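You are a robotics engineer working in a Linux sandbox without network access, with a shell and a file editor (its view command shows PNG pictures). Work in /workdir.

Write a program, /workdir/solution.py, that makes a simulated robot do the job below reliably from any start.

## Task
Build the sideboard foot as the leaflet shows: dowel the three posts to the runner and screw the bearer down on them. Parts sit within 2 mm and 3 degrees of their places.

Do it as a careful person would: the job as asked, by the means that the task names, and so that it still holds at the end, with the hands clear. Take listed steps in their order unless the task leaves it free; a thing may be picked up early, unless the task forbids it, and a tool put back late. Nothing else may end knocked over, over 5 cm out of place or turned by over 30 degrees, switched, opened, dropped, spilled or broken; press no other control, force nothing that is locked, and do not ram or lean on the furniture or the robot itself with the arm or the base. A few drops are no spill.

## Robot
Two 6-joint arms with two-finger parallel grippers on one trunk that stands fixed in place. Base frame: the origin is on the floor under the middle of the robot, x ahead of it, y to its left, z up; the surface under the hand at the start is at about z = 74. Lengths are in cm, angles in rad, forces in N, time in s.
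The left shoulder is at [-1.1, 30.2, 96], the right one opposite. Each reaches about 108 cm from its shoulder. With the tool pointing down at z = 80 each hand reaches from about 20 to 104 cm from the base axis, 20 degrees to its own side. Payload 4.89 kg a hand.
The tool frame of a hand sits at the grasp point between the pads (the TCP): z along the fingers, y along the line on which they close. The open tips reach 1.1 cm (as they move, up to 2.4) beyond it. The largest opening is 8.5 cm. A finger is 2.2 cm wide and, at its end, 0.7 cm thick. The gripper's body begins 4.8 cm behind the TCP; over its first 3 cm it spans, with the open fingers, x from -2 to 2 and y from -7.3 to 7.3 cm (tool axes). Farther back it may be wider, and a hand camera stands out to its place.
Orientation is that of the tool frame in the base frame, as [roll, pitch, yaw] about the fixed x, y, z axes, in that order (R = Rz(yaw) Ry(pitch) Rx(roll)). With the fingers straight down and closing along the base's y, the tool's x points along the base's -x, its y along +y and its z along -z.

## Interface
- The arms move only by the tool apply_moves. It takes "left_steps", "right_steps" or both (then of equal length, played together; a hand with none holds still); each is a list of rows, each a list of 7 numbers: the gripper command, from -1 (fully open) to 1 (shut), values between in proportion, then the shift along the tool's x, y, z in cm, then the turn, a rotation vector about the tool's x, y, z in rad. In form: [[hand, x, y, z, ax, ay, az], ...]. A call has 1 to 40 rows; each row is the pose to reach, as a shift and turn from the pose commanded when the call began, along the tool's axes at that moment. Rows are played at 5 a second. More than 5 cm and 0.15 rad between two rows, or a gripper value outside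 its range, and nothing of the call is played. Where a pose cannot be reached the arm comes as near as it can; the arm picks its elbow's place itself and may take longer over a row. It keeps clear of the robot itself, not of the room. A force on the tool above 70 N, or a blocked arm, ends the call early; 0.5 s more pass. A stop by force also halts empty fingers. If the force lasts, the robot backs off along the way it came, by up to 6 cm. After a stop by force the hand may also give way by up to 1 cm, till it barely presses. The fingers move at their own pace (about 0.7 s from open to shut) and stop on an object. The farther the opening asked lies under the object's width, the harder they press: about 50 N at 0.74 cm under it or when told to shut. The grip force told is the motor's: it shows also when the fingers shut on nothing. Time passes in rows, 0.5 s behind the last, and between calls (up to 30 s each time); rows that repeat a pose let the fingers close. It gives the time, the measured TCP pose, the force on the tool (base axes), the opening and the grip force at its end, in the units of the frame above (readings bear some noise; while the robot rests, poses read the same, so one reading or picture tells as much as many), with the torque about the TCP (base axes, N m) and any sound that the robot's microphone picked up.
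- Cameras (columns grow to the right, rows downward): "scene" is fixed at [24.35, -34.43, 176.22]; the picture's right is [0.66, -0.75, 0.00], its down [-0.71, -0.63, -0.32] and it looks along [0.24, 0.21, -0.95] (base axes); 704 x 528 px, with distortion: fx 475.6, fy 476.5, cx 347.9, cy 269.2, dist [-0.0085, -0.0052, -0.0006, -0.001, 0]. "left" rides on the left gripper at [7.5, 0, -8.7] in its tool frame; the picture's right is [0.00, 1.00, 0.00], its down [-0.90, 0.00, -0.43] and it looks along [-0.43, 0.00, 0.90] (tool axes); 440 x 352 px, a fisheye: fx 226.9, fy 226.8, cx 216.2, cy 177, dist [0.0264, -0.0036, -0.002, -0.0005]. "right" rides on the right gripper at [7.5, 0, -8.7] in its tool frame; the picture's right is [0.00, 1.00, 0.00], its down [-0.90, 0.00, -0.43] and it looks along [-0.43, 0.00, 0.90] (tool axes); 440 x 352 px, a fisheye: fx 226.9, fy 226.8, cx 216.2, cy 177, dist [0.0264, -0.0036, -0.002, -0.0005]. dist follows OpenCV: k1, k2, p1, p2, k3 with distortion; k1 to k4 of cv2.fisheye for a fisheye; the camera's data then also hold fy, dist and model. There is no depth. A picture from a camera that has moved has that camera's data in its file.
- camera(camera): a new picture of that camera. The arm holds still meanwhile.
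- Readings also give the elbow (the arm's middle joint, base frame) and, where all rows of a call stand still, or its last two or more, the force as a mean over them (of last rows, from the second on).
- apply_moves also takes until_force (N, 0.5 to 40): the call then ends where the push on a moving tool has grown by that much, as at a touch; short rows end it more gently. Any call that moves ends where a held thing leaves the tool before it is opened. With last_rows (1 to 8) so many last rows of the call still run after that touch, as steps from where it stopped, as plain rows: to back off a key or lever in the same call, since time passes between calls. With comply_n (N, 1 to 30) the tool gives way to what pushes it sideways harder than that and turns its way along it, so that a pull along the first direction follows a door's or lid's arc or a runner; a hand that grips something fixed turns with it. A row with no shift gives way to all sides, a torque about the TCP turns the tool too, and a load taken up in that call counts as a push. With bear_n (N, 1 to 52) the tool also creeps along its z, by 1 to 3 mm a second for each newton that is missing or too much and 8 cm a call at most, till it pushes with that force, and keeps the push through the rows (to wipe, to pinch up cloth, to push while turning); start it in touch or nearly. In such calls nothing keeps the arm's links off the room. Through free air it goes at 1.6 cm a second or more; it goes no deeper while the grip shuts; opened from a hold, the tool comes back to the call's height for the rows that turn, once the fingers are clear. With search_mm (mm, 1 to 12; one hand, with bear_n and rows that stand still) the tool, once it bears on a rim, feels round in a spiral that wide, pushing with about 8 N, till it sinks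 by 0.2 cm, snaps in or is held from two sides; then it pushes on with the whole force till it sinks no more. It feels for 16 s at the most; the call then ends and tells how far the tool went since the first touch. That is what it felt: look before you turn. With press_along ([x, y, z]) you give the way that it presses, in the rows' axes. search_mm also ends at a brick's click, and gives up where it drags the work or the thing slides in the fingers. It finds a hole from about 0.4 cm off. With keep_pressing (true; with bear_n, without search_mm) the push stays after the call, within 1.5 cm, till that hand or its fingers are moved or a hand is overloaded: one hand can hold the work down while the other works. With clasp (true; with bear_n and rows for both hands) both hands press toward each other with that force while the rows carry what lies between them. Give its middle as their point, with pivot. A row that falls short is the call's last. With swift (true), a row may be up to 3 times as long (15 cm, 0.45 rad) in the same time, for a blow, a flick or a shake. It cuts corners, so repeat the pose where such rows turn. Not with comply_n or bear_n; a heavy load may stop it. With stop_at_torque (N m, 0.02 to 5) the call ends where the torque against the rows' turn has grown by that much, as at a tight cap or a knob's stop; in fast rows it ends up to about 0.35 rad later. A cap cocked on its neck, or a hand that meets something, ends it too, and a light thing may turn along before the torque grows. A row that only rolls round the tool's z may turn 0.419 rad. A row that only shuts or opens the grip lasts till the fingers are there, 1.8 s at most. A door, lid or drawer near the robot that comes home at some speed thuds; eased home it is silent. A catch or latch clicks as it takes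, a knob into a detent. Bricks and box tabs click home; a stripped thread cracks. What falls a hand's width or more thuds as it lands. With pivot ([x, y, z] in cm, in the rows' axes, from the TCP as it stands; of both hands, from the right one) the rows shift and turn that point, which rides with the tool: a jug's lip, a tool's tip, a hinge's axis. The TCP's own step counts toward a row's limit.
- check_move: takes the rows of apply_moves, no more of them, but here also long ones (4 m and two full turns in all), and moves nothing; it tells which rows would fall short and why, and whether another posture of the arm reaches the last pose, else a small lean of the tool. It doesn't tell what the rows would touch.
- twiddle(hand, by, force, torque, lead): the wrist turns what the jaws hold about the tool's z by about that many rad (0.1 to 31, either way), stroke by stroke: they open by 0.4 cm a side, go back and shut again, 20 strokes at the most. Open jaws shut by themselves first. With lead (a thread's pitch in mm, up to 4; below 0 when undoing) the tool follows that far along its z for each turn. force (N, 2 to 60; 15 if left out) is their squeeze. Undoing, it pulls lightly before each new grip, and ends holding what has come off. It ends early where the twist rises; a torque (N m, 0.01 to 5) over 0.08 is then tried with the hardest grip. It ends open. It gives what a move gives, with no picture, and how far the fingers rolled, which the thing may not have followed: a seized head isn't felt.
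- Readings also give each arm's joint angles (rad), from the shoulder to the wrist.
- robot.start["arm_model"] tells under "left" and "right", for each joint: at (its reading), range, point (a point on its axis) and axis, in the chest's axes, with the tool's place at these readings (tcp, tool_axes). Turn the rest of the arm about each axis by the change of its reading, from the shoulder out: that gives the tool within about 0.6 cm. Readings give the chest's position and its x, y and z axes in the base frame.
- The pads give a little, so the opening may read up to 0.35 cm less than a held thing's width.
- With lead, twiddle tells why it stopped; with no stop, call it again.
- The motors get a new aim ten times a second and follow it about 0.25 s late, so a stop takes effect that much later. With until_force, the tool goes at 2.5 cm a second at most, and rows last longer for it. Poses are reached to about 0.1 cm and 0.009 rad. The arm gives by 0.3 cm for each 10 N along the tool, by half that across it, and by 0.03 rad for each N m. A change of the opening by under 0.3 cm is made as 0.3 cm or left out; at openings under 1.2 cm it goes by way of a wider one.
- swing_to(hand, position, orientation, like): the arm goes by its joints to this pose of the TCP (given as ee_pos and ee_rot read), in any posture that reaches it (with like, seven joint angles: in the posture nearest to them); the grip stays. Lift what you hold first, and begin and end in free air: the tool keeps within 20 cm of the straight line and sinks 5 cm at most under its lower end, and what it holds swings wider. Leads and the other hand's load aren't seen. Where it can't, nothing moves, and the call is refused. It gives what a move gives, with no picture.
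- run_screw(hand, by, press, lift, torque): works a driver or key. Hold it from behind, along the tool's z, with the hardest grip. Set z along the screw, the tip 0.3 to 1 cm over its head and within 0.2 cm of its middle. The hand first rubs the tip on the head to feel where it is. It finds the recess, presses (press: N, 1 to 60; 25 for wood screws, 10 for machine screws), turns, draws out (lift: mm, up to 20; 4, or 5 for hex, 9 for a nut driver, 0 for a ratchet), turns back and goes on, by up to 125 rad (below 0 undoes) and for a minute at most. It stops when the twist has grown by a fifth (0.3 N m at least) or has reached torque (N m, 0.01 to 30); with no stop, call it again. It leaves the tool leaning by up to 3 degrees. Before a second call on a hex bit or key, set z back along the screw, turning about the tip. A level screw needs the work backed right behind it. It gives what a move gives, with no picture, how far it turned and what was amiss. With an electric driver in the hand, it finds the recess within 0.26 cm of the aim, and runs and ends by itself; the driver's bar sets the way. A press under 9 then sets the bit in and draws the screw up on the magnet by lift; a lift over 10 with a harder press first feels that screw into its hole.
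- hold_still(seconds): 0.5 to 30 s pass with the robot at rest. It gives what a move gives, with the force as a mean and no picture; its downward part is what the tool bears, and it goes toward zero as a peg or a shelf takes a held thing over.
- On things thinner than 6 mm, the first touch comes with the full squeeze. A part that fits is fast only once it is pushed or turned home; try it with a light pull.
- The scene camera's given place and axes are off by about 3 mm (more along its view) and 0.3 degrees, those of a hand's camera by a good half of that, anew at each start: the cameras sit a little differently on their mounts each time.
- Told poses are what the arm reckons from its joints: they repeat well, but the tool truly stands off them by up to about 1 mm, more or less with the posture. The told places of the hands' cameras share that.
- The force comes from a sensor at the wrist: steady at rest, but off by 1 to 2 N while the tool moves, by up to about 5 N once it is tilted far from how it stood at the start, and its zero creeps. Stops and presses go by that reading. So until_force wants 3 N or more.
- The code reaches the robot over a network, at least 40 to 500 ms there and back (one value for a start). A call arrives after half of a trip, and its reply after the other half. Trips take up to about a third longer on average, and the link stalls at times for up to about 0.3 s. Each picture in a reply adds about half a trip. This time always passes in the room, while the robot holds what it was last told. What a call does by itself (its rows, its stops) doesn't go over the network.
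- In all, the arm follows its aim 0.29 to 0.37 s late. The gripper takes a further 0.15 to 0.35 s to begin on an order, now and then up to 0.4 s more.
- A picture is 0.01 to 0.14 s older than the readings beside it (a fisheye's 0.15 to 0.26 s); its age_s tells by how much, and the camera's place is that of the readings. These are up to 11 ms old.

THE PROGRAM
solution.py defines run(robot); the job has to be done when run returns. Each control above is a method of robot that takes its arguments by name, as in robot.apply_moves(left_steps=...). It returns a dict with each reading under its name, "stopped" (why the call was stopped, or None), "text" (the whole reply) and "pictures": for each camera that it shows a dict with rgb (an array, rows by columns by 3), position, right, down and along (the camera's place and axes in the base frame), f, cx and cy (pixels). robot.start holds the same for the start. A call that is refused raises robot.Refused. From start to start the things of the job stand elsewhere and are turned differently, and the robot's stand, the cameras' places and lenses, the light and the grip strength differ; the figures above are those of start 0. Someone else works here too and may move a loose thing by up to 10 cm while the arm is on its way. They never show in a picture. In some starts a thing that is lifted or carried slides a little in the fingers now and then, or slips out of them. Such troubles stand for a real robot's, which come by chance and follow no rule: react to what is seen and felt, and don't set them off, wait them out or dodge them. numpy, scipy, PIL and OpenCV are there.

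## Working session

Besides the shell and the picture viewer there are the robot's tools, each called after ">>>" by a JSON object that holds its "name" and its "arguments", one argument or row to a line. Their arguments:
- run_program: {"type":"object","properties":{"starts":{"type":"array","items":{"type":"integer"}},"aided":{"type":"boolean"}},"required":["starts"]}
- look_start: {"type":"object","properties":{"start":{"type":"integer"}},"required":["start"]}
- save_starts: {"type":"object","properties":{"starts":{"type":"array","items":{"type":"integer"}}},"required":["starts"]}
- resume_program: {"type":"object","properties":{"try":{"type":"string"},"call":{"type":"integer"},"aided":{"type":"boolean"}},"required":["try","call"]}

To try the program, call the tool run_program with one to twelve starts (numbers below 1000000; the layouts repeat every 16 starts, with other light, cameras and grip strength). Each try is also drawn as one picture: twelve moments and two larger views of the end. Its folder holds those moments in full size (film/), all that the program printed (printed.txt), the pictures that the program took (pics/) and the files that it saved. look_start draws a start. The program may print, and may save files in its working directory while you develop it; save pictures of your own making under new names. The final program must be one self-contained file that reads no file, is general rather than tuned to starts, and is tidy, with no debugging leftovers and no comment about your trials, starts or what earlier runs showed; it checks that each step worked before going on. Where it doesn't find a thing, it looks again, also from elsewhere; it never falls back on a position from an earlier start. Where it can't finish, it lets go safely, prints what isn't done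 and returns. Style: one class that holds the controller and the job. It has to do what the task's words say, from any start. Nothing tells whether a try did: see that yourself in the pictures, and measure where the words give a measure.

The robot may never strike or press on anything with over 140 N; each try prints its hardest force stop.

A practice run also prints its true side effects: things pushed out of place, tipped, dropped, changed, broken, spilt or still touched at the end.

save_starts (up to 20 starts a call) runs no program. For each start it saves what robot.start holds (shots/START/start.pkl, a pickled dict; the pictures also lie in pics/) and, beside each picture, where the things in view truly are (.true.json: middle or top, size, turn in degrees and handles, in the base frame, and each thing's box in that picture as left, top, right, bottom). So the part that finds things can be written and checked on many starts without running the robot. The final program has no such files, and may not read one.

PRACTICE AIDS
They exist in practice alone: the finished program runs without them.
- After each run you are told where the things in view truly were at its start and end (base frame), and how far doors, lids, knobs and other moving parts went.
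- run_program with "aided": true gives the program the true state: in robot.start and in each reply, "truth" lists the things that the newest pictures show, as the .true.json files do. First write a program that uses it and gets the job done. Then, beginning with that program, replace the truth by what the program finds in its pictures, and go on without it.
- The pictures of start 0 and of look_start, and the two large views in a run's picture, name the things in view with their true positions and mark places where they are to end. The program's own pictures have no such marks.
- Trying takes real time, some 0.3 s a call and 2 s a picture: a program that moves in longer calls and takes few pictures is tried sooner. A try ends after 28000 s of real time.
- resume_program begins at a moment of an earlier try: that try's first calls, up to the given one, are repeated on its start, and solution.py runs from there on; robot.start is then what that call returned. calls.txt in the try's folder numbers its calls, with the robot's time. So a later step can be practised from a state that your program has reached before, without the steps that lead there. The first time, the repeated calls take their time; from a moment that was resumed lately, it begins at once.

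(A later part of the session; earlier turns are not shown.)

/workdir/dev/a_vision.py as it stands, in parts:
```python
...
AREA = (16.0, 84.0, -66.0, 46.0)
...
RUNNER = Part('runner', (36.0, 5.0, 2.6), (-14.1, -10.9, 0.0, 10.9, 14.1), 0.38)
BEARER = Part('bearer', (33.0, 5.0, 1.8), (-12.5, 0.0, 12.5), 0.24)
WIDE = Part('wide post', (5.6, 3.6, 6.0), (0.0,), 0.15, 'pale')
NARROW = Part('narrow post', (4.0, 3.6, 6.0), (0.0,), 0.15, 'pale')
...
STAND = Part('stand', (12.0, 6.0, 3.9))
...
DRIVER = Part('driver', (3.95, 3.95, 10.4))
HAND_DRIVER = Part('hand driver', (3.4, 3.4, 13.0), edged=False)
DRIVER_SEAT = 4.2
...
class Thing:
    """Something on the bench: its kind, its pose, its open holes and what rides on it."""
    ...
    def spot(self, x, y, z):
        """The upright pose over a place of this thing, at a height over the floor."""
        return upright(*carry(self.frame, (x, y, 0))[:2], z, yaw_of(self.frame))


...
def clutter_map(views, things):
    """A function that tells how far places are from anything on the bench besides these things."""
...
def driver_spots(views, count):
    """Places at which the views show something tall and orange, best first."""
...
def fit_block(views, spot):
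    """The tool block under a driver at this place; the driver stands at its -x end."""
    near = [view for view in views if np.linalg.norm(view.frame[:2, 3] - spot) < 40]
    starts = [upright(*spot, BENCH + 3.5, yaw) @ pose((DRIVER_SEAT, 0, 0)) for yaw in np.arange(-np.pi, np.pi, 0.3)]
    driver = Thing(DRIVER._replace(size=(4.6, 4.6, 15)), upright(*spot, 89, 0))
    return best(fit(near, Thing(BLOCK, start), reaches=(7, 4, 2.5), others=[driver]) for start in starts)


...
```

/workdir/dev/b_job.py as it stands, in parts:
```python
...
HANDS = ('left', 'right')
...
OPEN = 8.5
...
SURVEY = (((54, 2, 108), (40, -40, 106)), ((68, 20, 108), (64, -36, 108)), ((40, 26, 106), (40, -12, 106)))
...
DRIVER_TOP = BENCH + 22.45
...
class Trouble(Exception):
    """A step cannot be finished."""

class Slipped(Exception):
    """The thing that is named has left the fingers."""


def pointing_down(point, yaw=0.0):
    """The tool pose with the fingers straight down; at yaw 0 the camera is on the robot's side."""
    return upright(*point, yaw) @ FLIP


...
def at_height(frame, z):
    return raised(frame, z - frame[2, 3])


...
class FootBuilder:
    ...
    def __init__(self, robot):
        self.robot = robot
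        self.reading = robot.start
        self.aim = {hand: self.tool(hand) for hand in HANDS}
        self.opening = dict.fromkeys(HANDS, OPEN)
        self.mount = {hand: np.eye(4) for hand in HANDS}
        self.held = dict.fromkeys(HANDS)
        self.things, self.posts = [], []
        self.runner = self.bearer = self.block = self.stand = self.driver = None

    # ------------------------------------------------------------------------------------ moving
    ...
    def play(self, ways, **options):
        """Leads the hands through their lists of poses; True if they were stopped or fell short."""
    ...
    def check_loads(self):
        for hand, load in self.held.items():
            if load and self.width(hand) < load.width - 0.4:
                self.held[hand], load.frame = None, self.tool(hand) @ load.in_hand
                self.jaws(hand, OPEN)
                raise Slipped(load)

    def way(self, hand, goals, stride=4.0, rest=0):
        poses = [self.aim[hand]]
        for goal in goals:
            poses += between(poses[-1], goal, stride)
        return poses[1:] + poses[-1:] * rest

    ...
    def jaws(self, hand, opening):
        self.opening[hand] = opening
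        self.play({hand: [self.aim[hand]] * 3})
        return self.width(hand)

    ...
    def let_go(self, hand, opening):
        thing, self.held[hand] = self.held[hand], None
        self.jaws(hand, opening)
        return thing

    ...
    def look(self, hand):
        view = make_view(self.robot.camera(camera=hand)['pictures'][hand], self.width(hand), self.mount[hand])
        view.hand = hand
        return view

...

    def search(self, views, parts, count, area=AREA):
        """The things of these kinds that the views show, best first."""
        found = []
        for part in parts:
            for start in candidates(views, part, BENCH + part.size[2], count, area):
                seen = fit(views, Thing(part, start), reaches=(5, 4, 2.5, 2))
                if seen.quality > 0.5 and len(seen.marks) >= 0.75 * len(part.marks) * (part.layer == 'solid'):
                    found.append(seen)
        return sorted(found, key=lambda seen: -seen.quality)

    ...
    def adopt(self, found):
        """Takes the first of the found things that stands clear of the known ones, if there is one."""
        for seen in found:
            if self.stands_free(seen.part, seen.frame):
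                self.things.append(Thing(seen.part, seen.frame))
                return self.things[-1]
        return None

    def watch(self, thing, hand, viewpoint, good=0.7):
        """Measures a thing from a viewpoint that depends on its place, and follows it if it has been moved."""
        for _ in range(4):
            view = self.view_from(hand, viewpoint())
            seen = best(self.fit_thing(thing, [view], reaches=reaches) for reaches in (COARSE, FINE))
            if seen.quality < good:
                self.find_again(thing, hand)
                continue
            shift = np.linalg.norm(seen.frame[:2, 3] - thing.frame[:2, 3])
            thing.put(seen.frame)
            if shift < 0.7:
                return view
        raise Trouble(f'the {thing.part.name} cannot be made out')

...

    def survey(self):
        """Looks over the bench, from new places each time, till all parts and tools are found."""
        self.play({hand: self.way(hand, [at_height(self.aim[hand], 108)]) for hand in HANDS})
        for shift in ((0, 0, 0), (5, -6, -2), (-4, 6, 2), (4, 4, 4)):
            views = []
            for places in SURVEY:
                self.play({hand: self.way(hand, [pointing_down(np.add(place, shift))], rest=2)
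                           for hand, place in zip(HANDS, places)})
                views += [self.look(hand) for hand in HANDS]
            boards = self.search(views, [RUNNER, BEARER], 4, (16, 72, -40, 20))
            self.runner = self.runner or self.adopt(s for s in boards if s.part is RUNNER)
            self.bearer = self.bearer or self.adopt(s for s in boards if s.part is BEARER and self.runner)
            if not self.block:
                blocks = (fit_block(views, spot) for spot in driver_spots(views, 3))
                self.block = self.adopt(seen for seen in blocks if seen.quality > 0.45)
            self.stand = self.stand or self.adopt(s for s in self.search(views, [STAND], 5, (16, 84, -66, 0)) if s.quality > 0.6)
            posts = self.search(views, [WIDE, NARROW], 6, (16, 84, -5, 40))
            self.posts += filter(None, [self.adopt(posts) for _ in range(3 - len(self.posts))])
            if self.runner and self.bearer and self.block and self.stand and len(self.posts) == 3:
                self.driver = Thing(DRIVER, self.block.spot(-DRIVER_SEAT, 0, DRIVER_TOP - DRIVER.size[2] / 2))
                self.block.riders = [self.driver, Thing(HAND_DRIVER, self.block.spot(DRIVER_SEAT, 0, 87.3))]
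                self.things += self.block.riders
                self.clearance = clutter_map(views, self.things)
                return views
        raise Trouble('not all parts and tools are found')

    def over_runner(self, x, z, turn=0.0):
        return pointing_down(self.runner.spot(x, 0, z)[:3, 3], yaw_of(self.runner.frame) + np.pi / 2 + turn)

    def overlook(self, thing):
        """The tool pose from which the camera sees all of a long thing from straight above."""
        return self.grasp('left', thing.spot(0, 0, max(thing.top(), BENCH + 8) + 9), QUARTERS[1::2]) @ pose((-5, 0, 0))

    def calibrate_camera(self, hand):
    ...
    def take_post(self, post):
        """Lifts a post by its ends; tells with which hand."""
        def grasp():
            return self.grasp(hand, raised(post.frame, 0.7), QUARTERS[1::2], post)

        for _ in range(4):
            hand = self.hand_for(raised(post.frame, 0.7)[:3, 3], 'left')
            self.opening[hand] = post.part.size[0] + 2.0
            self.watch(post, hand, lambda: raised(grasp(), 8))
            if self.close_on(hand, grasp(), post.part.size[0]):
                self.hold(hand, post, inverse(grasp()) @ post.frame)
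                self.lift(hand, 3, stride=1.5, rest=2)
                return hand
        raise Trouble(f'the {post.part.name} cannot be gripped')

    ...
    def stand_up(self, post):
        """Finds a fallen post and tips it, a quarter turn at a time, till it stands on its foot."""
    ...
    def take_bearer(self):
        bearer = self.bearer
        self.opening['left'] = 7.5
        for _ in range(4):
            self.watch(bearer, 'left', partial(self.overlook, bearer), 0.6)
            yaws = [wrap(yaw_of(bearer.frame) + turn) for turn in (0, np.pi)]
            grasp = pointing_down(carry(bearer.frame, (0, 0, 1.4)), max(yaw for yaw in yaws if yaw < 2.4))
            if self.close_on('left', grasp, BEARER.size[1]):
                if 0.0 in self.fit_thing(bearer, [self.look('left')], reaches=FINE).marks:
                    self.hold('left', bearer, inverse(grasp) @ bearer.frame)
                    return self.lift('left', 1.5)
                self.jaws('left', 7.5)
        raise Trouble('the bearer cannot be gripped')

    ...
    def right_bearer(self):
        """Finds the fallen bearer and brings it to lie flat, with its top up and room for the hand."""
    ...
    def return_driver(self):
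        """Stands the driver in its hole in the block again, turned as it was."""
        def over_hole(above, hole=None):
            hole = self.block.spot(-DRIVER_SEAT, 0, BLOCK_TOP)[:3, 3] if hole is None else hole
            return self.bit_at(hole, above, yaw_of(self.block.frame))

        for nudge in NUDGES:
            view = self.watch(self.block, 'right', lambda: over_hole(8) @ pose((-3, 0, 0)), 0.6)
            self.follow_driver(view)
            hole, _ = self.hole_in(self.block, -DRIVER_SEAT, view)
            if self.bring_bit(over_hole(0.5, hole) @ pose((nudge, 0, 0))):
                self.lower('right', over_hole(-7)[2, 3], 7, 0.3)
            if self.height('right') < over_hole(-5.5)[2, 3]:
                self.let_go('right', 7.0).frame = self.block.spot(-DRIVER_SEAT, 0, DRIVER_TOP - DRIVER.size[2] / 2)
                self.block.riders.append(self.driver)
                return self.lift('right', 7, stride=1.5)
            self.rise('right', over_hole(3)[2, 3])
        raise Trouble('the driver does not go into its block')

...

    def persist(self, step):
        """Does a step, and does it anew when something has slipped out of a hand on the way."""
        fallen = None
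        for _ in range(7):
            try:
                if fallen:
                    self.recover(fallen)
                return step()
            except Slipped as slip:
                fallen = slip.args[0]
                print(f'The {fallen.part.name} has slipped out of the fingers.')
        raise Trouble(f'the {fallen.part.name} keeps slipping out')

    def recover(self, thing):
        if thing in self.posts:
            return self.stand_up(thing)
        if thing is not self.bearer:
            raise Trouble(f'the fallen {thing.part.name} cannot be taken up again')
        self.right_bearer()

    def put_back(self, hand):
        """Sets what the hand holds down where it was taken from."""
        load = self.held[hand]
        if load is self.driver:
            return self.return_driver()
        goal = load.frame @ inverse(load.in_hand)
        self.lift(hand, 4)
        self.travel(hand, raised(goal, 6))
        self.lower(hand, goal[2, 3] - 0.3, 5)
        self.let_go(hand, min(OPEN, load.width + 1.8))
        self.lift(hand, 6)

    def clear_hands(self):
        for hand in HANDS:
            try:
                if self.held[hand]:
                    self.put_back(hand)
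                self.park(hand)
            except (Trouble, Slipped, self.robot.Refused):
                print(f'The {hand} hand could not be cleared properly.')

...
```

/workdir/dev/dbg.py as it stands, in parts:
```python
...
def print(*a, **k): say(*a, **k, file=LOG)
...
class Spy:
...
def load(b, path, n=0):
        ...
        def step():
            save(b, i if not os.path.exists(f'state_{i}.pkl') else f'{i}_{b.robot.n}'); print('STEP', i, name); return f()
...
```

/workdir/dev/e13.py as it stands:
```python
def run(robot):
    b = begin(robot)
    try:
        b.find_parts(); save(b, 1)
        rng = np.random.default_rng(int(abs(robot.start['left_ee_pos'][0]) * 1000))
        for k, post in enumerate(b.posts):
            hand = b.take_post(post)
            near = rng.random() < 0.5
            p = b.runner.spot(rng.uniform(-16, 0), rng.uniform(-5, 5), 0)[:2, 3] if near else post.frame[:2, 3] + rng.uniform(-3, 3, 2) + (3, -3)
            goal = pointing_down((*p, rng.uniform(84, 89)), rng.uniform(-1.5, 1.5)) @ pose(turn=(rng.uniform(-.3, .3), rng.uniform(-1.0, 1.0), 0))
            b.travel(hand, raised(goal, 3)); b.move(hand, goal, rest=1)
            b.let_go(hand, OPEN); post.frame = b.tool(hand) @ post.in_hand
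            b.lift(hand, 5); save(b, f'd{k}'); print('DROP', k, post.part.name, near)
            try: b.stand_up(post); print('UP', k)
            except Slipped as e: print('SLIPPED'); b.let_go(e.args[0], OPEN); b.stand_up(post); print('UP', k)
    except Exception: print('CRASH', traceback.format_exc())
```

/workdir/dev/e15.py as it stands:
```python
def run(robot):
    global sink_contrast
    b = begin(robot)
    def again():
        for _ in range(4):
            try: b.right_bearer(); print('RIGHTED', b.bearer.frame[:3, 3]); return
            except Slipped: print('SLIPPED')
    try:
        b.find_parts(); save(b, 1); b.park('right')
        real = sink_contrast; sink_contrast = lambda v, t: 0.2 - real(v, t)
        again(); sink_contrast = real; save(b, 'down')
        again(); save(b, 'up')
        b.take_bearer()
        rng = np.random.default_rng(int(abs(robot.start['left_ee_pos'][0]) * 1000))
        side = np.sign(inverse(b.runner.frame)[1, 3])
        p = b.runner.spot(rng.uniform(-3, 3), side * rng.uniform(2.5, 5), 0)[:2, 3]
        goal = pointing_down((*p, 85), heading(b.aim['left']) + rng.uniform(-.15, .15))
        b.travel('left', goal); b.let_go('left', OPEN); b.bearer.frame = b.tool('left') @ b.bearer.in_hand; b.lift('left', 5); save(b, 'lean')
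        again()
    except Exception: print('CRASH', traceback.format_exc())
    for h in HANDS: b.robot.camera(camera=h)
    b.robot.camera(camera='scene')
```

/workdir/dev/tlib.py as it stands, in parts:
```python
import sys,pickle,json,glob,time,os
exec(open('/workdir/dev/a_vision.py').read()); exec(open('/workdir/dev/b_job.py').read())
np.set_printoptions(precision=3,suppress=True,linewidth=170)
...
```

```bash
cd /workdir; sed -n '/^STEP 10/,/^STEP 11/p' runs/036_start150/log.txt | uniq | cut -c1-190 | sed -n 10,52p; for d in runs/036*; do grep -B1 "run_driver<take_screw" $d/log.txt | grep "^#" | awk '{t=substr($2,2); if ($4 ~ /^run_driver/) printf "%d ", t-p; p=t}'; echo; done
```

```text
#252 t471 r travel<close_on<take_driver<take_screw<set_s [ 60.51 -27.21  98.97] F [0.4 0.6 0.8] w 7.09 g 0 
#253 t474 r lower<close_on<take_driver<take_screw<set_sc [ 60.53 -27.16  93.6 ] F [ 0.4 -0.3  0.7] w 7.09 g 0 
#254 t475 r settle<close_on<take_driver<take_screw<set_s [ 60.52 -27.17  93.59] F [ 0.3 -0.2  0.7] w 7.09 g 0 
#255 t476 r settle<close_on<take_driver<take_screw<set_s [ 60.57 -27.03  93.59] F [ 0.  -0.5  0.3] w 7.09 g 0 
#256 t477 r settle<close_on<take_driver<take_screw<set_s [ 60.48 -27.08  93.59] F [ 0.1 -0.5  0.5] w 7.09 g 0 
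#257 t479 r jaws<close_on<take_driver<take_screw<set_scr [ 60.51 -27.07  93.61] F [ 1.  -0.5  0.3] w 4.2 g 49 
#258 pic r take_driver<take_screw<set_screw<persist<persist INHAND driver [-0.08  0.    3.71] tilt 0 model [0.   0.   2.36]
#259 t482 r take_driver<take_screw<set_screw [ 60.48 -27.07 101.58] F [-0.1  0.1 -3. ] w 4.2 g 49 
#260 t487 r travel<watch<watch_slot<take_screw [ 44.35 -29.65 104.72] F [ 0.3  0.1 -2.7] w 4.2 g 48 
#261 pic r watch<watch_slot<take_screw<set_screw TIP true [-0.06 -0.02 18.97] model [ 0.    0.   18.98]
   fit stand q1.00 n[56 40] m0 d [0.01 0.02 0.  ] [0.  0.  0.1] err [] fit_thing<best<watch<watch_slo
#262 t488 r take_screw<set_screw<persist<persist [ 39.38 -29.63 103.72] F [ 0.5 -0.2 -3. ] w 4.2 g 48 
#263 t490 r bring_bit<take_screw<set_screw<persist [ 39.37 -29.63  99.56] F [ 0.8  0.2 -2.4] w 4.2 g 49 
#264 t492 r lower<bring_bit<take_screw<set_screw [ 39.37 -29.65  98.35] F [-0.2  0.  -2.6] w 4.2 g 49 
#265 t586 r run_driver<take_screw<set_screw<persist<pers [ 38.66 -30.01  98.34] rot [178.2    0.97 114.2 ] F [ 0.1 -0.2 -3.2] w 4.2 g 48 the bit has found no recess
#266 t588 r take_screw<set_screw<persist [ 38.62 -30.02 101.32] F [-0.1  0.1 -3.7] w 4.2 g 48 
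#267 t590 r take_screw<set_screw<persist [ 38.66 -30.03 104.34] F [ 0.2 -0.3 -3.7] w 4.2 g 48 
#268 t593 r travel<watch<watch_slot<take_screw [ 44.38 -29.76 104.78] F [ 0.2 -0.1 -2.5] w 4.2 g 48 
#269 pic r watch<watch_slot<take_screw<set_screw TIP true [ 0.02 -0.1  19.33] model [ 0.05  0.   19.03]
   fit stand q1.00 n[56 40] m0 d [-0.2   0.19  0.  ] [ 0.   0.  -1.7] err [] fit_thing<best<watch<watch_slo
#270 t595 r take_screw<set_screw<persist<persist [ 39.7  -29.79 104.16] F [ 0.8  0.3 -2.9] w 4.2 g 49 
#271 t596 r bring_bit<take_screw<set_screw<persist [ 39.52 -29.77  99.97] F [ 0.4 -0.3 -2.4] w 4.2 g 48 
#272 t598 r lower<bring_bit<take_screw<set_screw [ 39.44 -29.82  98.79] F [ 0.3 -0.6 -2.8] w 4.2 g 49 
#273 t600 r settle<bring_bit<take_screw<set_screw [ 39.48 -29.69  98.8 ] F [ 0.4  0.  -2.9] w 4.2 g 48 
#274 t601 r settle<bring_bit<take_screw<set_screw [ 39.46 -29.81  98.82] F [ 0.6  0.3 -2.7] w 4.2 g 48 
#275 t695 r run_driver<take_screw<set_screw<persist<pers [ 39.18 -29.91  97.45] rot [179.29   1.2  113.8 ] F [ 0.2  0.1 -2.8] w 4.2 g 49 the bit has found no recess
#276 t697 r take_screw<set_screw<persist [ 39.16 -29.9  100.42] F [ 0.2  0.  -3.9] w 4.2 g 48 
#277 t698 r take_screw<set_screw<persist [ 39.17 -29.93 103.4 ] F [ 0.3  0.1 -3.4] w 4.2 g 48 
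#278 t702 r travel<watch<watch_slot<take_screw [ 44.78 -29.73 105.24] F [ 0.3 -0.2 -3. ] w 4.2 g 48 
#279 pic r watch<watch_slot<take_screw<set_screw TIP true [ 0.08 -0.09 19.39] model [ 0.05  0.   19.46]
   fit stand q1.00 n[56 40] m0 d [-0.13  0.25  0.  ] [ 0.   0.  -1.7] err [] fit_thing<best<watch<watch_slo
#280 t704 r take_screw<set_screw<persist<persist [ 40.11 -29.88 104.34] F [ 0.7  0.6 -2.8] w 4.2 g 48 
#281 t705 r bring_bit<take_screw<set_screw<persist [ 40.32 -29.84 100.15] F [ 0.9 -0.2 -3.1] w 4.2 g 49 
#282 t707 r lower<bring_bit<take_screw<set_screw [ 40.32 -29.89  99.01] F [ 0.6  0.3 -2.6] w 4.2 g 48 
#283 t708 r settle<bring_bit<take_screw<set_screw [ 40.42 -29.81  99.  ] F [ 0.1  0.2 -2.9] w 4.2 g 49 
#284 t742 r run_driver<take_screw<set_screw<persist<pers [ 39.99 -29.83  99.98] rot [ 179.92    0.92 -179.98] F [ 0.2 -0.1 -3.2] w 4.2 g 49 
#285 t744 r take_screw<set_screw<persist [ 39.97 -29.84 103.  ] F [ 0.1  0.5 -3.8] w 4.2 g 48 
#286 t745 r take_screw<set_screw<persist [ 39.94 -29.84 106.  ] F [ 0.8 -0.1 -3.8] w 4.2 g 49 
#287 t747 r travel<watch<watch_slot<take_screw [ 45.14 -29.92 105.42] F [ 0.4  0.3 -2.6] w 4.2 g 48 
#288 pic r watch<watch_slot<take_screw<set_screw TIP true [ 0.1  -0.01 19.37] model [ 0.11  0.   19.62]
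   fit stand q1.00 n[56 40] m0 d [-0.06  0.04  0.  ] [ 0.   0.  -0.5] err [] fit_thing<best<watch<watch_slo
#289 t751 r travel<watch<drive_screw<set_screw [ 54.37 -13.72 113.14] F [ 0.4  0.2 -3. ] w 4.2 g 48 
#290 pic r watch<drive_screw<set_screw<persist TIP true [ 0.1  -0.01 19.39] model [ 0.19  0.   19.59]
94 94 34 32 32 
94 45 32 
43 42 37 
46 87 30 
45 42 45 
46 36 32 
47 43 52 
41 44 33 
95 43 45 
47 45 42 
42 42 44 
```

```bash
cd /workdir; for r in 151 155; do grep -n -B6 -m1 "travel<look_around<find_again" runs/036_start$r/log.txt | cut -c1-190; grep  "find_again<watch" runs/036_start$r/log.txt | grep fit | cut -c1-190; done; for d in runs/036*; do grep -h "   fit .*watch" $d/log.txt | awk '{print}' | python3 -c "
import sys,re
L=[l for l in sys.stdin]
o=[]
for a,b in zip(L[::2],L[1::2]):
    qa,qb=[float(re.search(r' q([\d.]+)',x)[1]) for x in (a,b)]
    if max(qa,qb)<0.8 or abs(qa-qb)>0.15: o.append((a.split(' q')[0].strip()[4:],qa,qb,a.split('watch<')[-1].strip()))
print('$d'[-3:],o)"; done
```

```text
120-STEP 3 set the left post
121-#86 t155 r travel<park<hand_for<take_post<set_post [ 52.05 -51.91 110.14] F [ 0.4 -0.7  0.8] w 0.0 g 45 
122-#88 t159 l travel<watch<take_post<set_post [34.35 21.45 85.72] F [-0.5 -0.2  0. ] w 7.62 g 0 
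123-#89 pic l watch<take_post<set_post<persist 
124-   fit wide post q0.16 n[54 68] m0 d [-0.51 -0.13  0.  ] [ 0.   0.  -6.4] err [4.68 2.93 0.  ] fit_thing<best<watch<take_post
125-   fit wide post q0.26 n[54 68] m0 d [ 0.07 -0.24  0.  ] [ 0.   0.  -4.2] err [4.78 2.35 0.  ] fit_thing<best<watch<take_post
126:#90 t162 l travel<look_around<find_again<watch [ 38.35  10.43 102.03] F [-0.1  0.3 -0.2] w 7.62 g 0 
   fit wide post q0.92 n[170 219] m1 d [-0.18 -0.05  0.  ] [ 0.   0.  -5.4] err [0.07 0.11 0.  ] fit_thing<find_again<watch<tak
   fit wide post q0.93 n[198 356] m0 d [0.05 0.41 0.  ] [0.  0.  6.4] err [0.03 0.09 0.  ] fit_thing<find_again<watch<tak
   fit wide post q0.63 n[198 308] m0 d [-0.2   0.08  0.  ] [ 0.   0.  -3.4] err [-7.15 -9.33  0.  ] fit_thing<find_again<watch<tak
   fit wide post q0.29 n[ 91 128] m0 d [-0.25  0.16  0.  ] [ 0.   0.  -1.6] err [-10.94  -0.03   0.  ] fit_thing<find_again<watch<tak
271-STEP 8 set the right post
272-#208 t445 r travel<park<hand_for<take_post<set_post [ 51.87 -52.   109.98] F [ 0.6  0.5 -0.3] w 0.0 g 34 
273-#210 t449 l travel<watch<take_post<set_post [28.86 25.56 85.65] F [-0.3 -0.6  0.4] w 7.68 g 0 
274-#211 pic l watch<take_post<set_post<persist 
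275-   fit wide post q0.11 n[54 68] m0 d [-0.07  2.95  0.  ] [ 0.  0. 12.] err [-7.22  1.84  0.  ] fit_thing<best<watch<take_post
276-   fit wide post q0.09 n[54 68] m0 d [ 0.12 -0.07  0.  ] [ 0.   0.  -1.4] err [-9.68  0.07  0.  ] fit_thing<best<watch<take_post
277:#212 t454 l travel<look_around<find_again<watch [ 33.92  14.53 101.96] F [-0.3 -0.1  0.2] w 7.68 g 0 
   fit wide post q0.94 n[198 320] m1 d [-0.07  0.13  0.  ] [ 0.  0. -1.] err [0.02 0.06 0.  ] fit_thing<find_again<watch<tak
   fit wide post q0.39 n[ 68 143] m0 d [-0.   0.8  0. ] [ 0.   0.  16.2] err [ 0.39  1.97 -2.6 ] fit_thing<find_again<watch<tak
150 [('runner', 0.73, 0.74, 'drive_scr')]
151 [('wide post', 0.16, 0.26, 'take_post'), ('wide post', 0.63, 0.29, 'tak'), ('stand', 0.77, 0.77, 'take_dowe'), ('stand', 0.73, 0.73, 'take_dowe')]
152 [('runner', 0.68, 0.69, 'calibrate'), ('runner', 0.78, 0.78, 'insert_po'), ('stand', 0.77, 0.78, 'take_dowe'), ('stand', 0.77, 0.76, 'take_dowe'), ('tool block', 0.52, 0.83, 'take_driv')]
153 [('runner', 0.77, 0.71, 'calibrate'), ('stand', 0.73, 0.73, 'take_dowe'), ('stand', 0.73, 0.73, 'take_dowe')]
154 [('runner', 0.75, 0.75, 'calibrate'), ('stand', 0.73, 0.73, 'take_dowe'), ('stand', 0.74, 0.74, 'take_dowe')]
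155 [('stand', 0.95, 0.46, 'sort_slot'), ('wide post', 0.11, 0.09, 'take_post'), ('wide post', 0.94, 0.39, 'tak'), ('runner', 0.76, 0.75, 'drive_scr'), ('runner', 0.78, 0.79, 'drive_scr')]
156 [('runner', 0.77, 0.77, 'calibrate'), ('stand', 0.96, 0.51, 'sort_slot'), ('stand', 0.77, 0.74, 'take_dowe'), ('stand', 0.73, 0.73, 'take_dowe'), ('runner', 0.75, 0.78, 'drive_scr')]
157 [('runner', 0.79, 0.79, 'insert_po'), ('stand', 0.75, 0.76, 'take_dowe'), ('stand', 0.75, 0.77, 'take_dowe'), ('runner', 0.78, 0.78, 'insert_do'), ('runner', 0.74, 0.75, 'insert_po'), ('runner', 0.48, 0.87, 'drive_scr')]
158 [('stand', 0.73, 0.73, 'take_dowe'), ('stand', 0.77, 0.77, 'take_dowe')]
160 [('stand', 0.76, 0.77, 'take_dowe')]
161 [('runner', 0.76, 0.76, 'calibrate'), ('stand', 0.73, 0.74, 'take_dowe'), ('stand', 0.75, 0.75, 'take_dowe')]
```

```bash
cd /workdir; python3 - <<'E'
p='dev/b_job.py'; s=open(p).read()
def rep(a,b,n=1):
    global s
    assert s.count(a)>=1,a
    s=s.replace(a,b)
rep('''class Slipped(Exception):
    """The thing that is named has left the fingers."""''','''class Astray(Exception):
    """The thing that is named has left the fingers, or cannot be seen or gripped where it should be."""''')
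rep("""                self.jaws(hand, OPEN)
                raise Slipped(load)""","""                self.jaws(hand, OPEN)
                print(f'The {load.part.name} has slipped out of the fingers.')
                raise Astray(load)""")
rep("raise Trouble(f'the {thing.part.name} cannot be made out')","raise Astray(thing)")
rep("raise Trouble(f'the {post.part.name} cannot be gripped')","raise Astray(post)")
rep("raise Trouble('the bearer cannot be gripped')","raise Astray(bearer)")
old=s[s.index("    def persist(self, step):"):s.index("    def put_back(self, hand):")]
rep(old,'''    def persist(self, step):
        """Does a step, and does it anew after setting right a part that has gone astray in it."""
        astray = None
        for _ in range(7):
            try:
                if astray:
                    self.recover(astray)
                return step()
            except Astray as mishap:
                astray = mishap.args[0]
        raise Trouble(f'the {astray.part.name} cannot be kept in hand')

    def recover(self, thing):
        if thing in self.posts:
            self.stand_up(thing)
        elif thing is self.bearer:
            self.right_bearer()
        else:
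            raise Trouble(f'the {thing.part.name} is lost')

''')
rep("except (Trouble, Slipped, self.robot.Refused):","except (Trouble, Astray, self.robot.Refused):")
rep("""        self.things, self.posts = [], []
        self.runner = self.bearer = self.block = self.stand = self.driver = None
""","""        self.things, self.posts, self.dowel_slots, self.screw_slots = [], [], [], []
        self.runner = self.bearer = self.block = self.stand = self.driver = None
        self.clearance = self.panel_offset = None
""")
old=s[s.index("    def survey(self):"):s.index("    def over_runner(")]
rep(old,'''    def survey(self):
        """Looks over the bench, from new places and more widely each time, till all parts and tools are found."""
        def zone(right, left):
            return (*AREA[:2], max(AREA[2], right - widen), min(AREA[3], left + widen))

        self.play({hand: self.way(hand, [at_height(self.aim[hand], 108)]) for hand in HANDS})
        for shift, widen in (((0, 0, 0), 0), ((5, -6, -2), 0), ((-4, 6, 2), 10), ((4, 4, 4), 100)):
            views = []
            for places in SURVEY:
                self.play({hand: self.way(hand, [pointing_down(np.add(place, shift))], rest=2)
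                           for hand, place in zip(HANDS, places)})
                views += [self.look(hand) for hand in HANDS]
            boards = self.search(views, [RUNNER, BEARER], 4, zone(-40, 20))
            self.runner = self.runner or self.adopt(seen for seen in boards if seen.part is RUNNER)
            self.bearer = self.bearer or self.adopt(seen for seen in boards if seen.part is BEARER and self.runner)
            blocks = (fit_block(views, spot) for spot in driver_spots(views, 3))
            self.block = self.block or self.adopt(seen for seen in blocks if seen.quality > 0.45)
            stands = self.search(views, [STAND], 5, zone(-66, 0))
            self.stand = self.stand or self.adopt(seen for seen in stands if seen.quality > 0.6)
            posts = self.search(views, [WIDE, NARROW], 6, zone(-5, 40))
            self.posts += filter(None, [self.adopt(posts) for _ in range(3 - len(self.posts))])
            if self.runner and self.bearer and self.block and self.stand and len(self.posts) == 3:
                self.driver = Thing(DRIVER, self.driver_seat())
                self.block.riders = [self.driver, Thing(HAND_DRIVER, self.block.spot(DRIVER_SEAT, 0, 87.3))]
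                self.things += self.block.riders
                self.clearance = clutter_map(views, self.things)
                return views
        raise Trouble('not all parts and tools are found')

    def driver_seat(self):
        return self.block.spot(-DRIVER_SEAT, 0, DRIVER_TOP - DRIVER.size[2] / 2)

''')
rep("self.let_go('right', 7.0).frame = self.block.spot(-DRIVER_SEAT, 0, DRIVER_TOP - DRIVER.size[2] / 2)","self.let_go('right', 7.0).frame = self.driver_seat()")
rep("def search(self, views, parts, count, area=AREA):","def search(self, views, parts, count, area):")
open(p,'w').write(s)
E
sed -i 's/except Slipped/except Astray/' dev/e15.py dev/e13.py; cat dev/a_vision.py dev/b_job.py | awk 'length>120{print NR": "length": "$0}'; cat dev/t32.py
```

```text
160: 124:     view.orange = (np.clip((saturation - 0.6) / 0.12, 0, 1) * np.clip((13 - np.abs(hue - 19)) / 3, 0, 1)).astype(np.float32)
255: 124:     shift = [peak(np.array([cut]))[0][0] - 1 for cut in (score[row - 1:row + 2, column], score[row, column - 1:column + 2])]
344: 122:         return np.concatenate([s.weights * soften(errors, max(0.7, reach / 4)) for s, errors in zip(seen, misfits(trial))]
445: 121:     return RegularGridInterpolator((grid[:, 0, 0], grid[0, :, 1]), distance, 'nearest', bounds_error=False, fill_value=0)
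485: 140:     flat = [Rotation.from_euler('xyz', (*tip, yaw)) for tip in ((0, 0), (np.pi / 2, 0), (0, np.pi / 2)) for yaw in np.arange(0, np.pi, 0.1)]
493: 130:         scores = np.array([solid[tuple(np.clip(bodies + cell, 0, np.subtract(solid.shape, 1)).T)].mean(axis=0) for cell in cells])
549: 128:     disc = np.array([(r * np.cos(angle), r * np.sin(angle), 0) for r in (0.12, 0.22, 0.32) for angle in np.arange(0, 6.2, 0.4)])
651: 126:     square[2, :3], square[0, :3] = (np.copysign(1, there[row, axis]) * np.eye(3)[axis] for row, axis in ((2, up), (0, ahead)))
707: 121:                 self.aim[hand] = self.tool(hand) if stopped or (went and off > 0.13 and self.push(hand) < 5) else way[-1]
913: 130:             if np.linalg.norm(seen.frame[:2, 3] - (x, y)) < 16 and self.stands_free(thing.part, seen.frame, thing, *thing.riders):
1124: 124:         views = [self.view_from('left', pointing_down([*post.frame[:2, 3], post.top() + 8], yaw)) for yaw in (1.3, 0, -1.3)]
1134: 122:         poses, inspect = (stretched_poses, self.inspect_bearer) if thing is self.bearer else (tumbled_poses, self.inspect)
1295: 127:             view = self.view_from('left', self.grasp('left', bearer.spot(0, 0, bearer.top() + 4), QUARTERS) @ pose((-3, 0, 0)))
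1303: 125:         return [pose(turn=(0, end, 0)) @ pose(turn=(quarter * np.pi / 2, 0, 0)) @ pose((offset, 0, -(1.4, 2.2)[quarter % 2]))
1377: 126:                      if (bearer.frame @ grip)[2, 2] < -0.65 and abs(heading(bearer.frame @ grip)) < 2.3 and room(grip) > 0.15]
1441: 126:             return find_mark(view, view.usable, self.stand.frame, np.array([*self.screw_slots[0], 1.95]), 0.24, 0.3)[1] or 0.0
1500: 127:         pitches = (pitch for pitch in SIDE_PITCHES if self.reaches('left', self.side_grip(pitch, 5), self.side_grip(pitch, 0)))
1538: 127:         return [wrap(yaw_of(seen.frame) - yaw_of(self.runner.frame), np.pi) if seen.quality > 0.6 else np.inf for seen in fits]
exec(open('/workdir/dev/tlib.py').read())
from multiprocessing import Pool
has_hue=lambda *a:True
def do(run):
    name=os.path.basename(run); P=pics(name)
    if len(P)<6: return ''
    vs=[RV(name,n,np.eye(4)) for n in P[:6]]
    if not vs[0].who.startswith('survey'): return ''
    b=FootBuilder(Fake); r=[]
    for part,key,cnt,area in ((RUNNER,'foot runner',3,(16,72,-40,20)),(BEARER,'foot bearer',3,(16,72,-40,20)),(STAND,'screw stand',5,(16,84,-66,0))):
        f=[true_frame(v,key) for v in vs]; f=[x for x in f if x is not None]
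        if not f: r.append('--'); continue
        S=b.search(vs,[part],cnt,area); good=[s for s in S if np.linalg.norm(s.frame[:2,3]-f[0][:2,3])<1]; bad=[s for s in S if not any(s is g for g in good)]
        r.append(f"{key[-6:]} {good and (round(float(good[0].quality),2),len(good[0].marks))} bad {bad and (round(float(bad[0].quality),2),len(bad[0].marks))}")
    return name+' '+' | '.join(r)
with Pool(2) as p:
    for r in p.imap(do,sorted(glob.glob('/workdir/runs/032*')+glob.glob('/workdir/runs/02[024]*')+glob.glob('/workdir/runs/030*')+glob.glob('/workdir/runs/00[45]*'))):
        if r: print(r)
```

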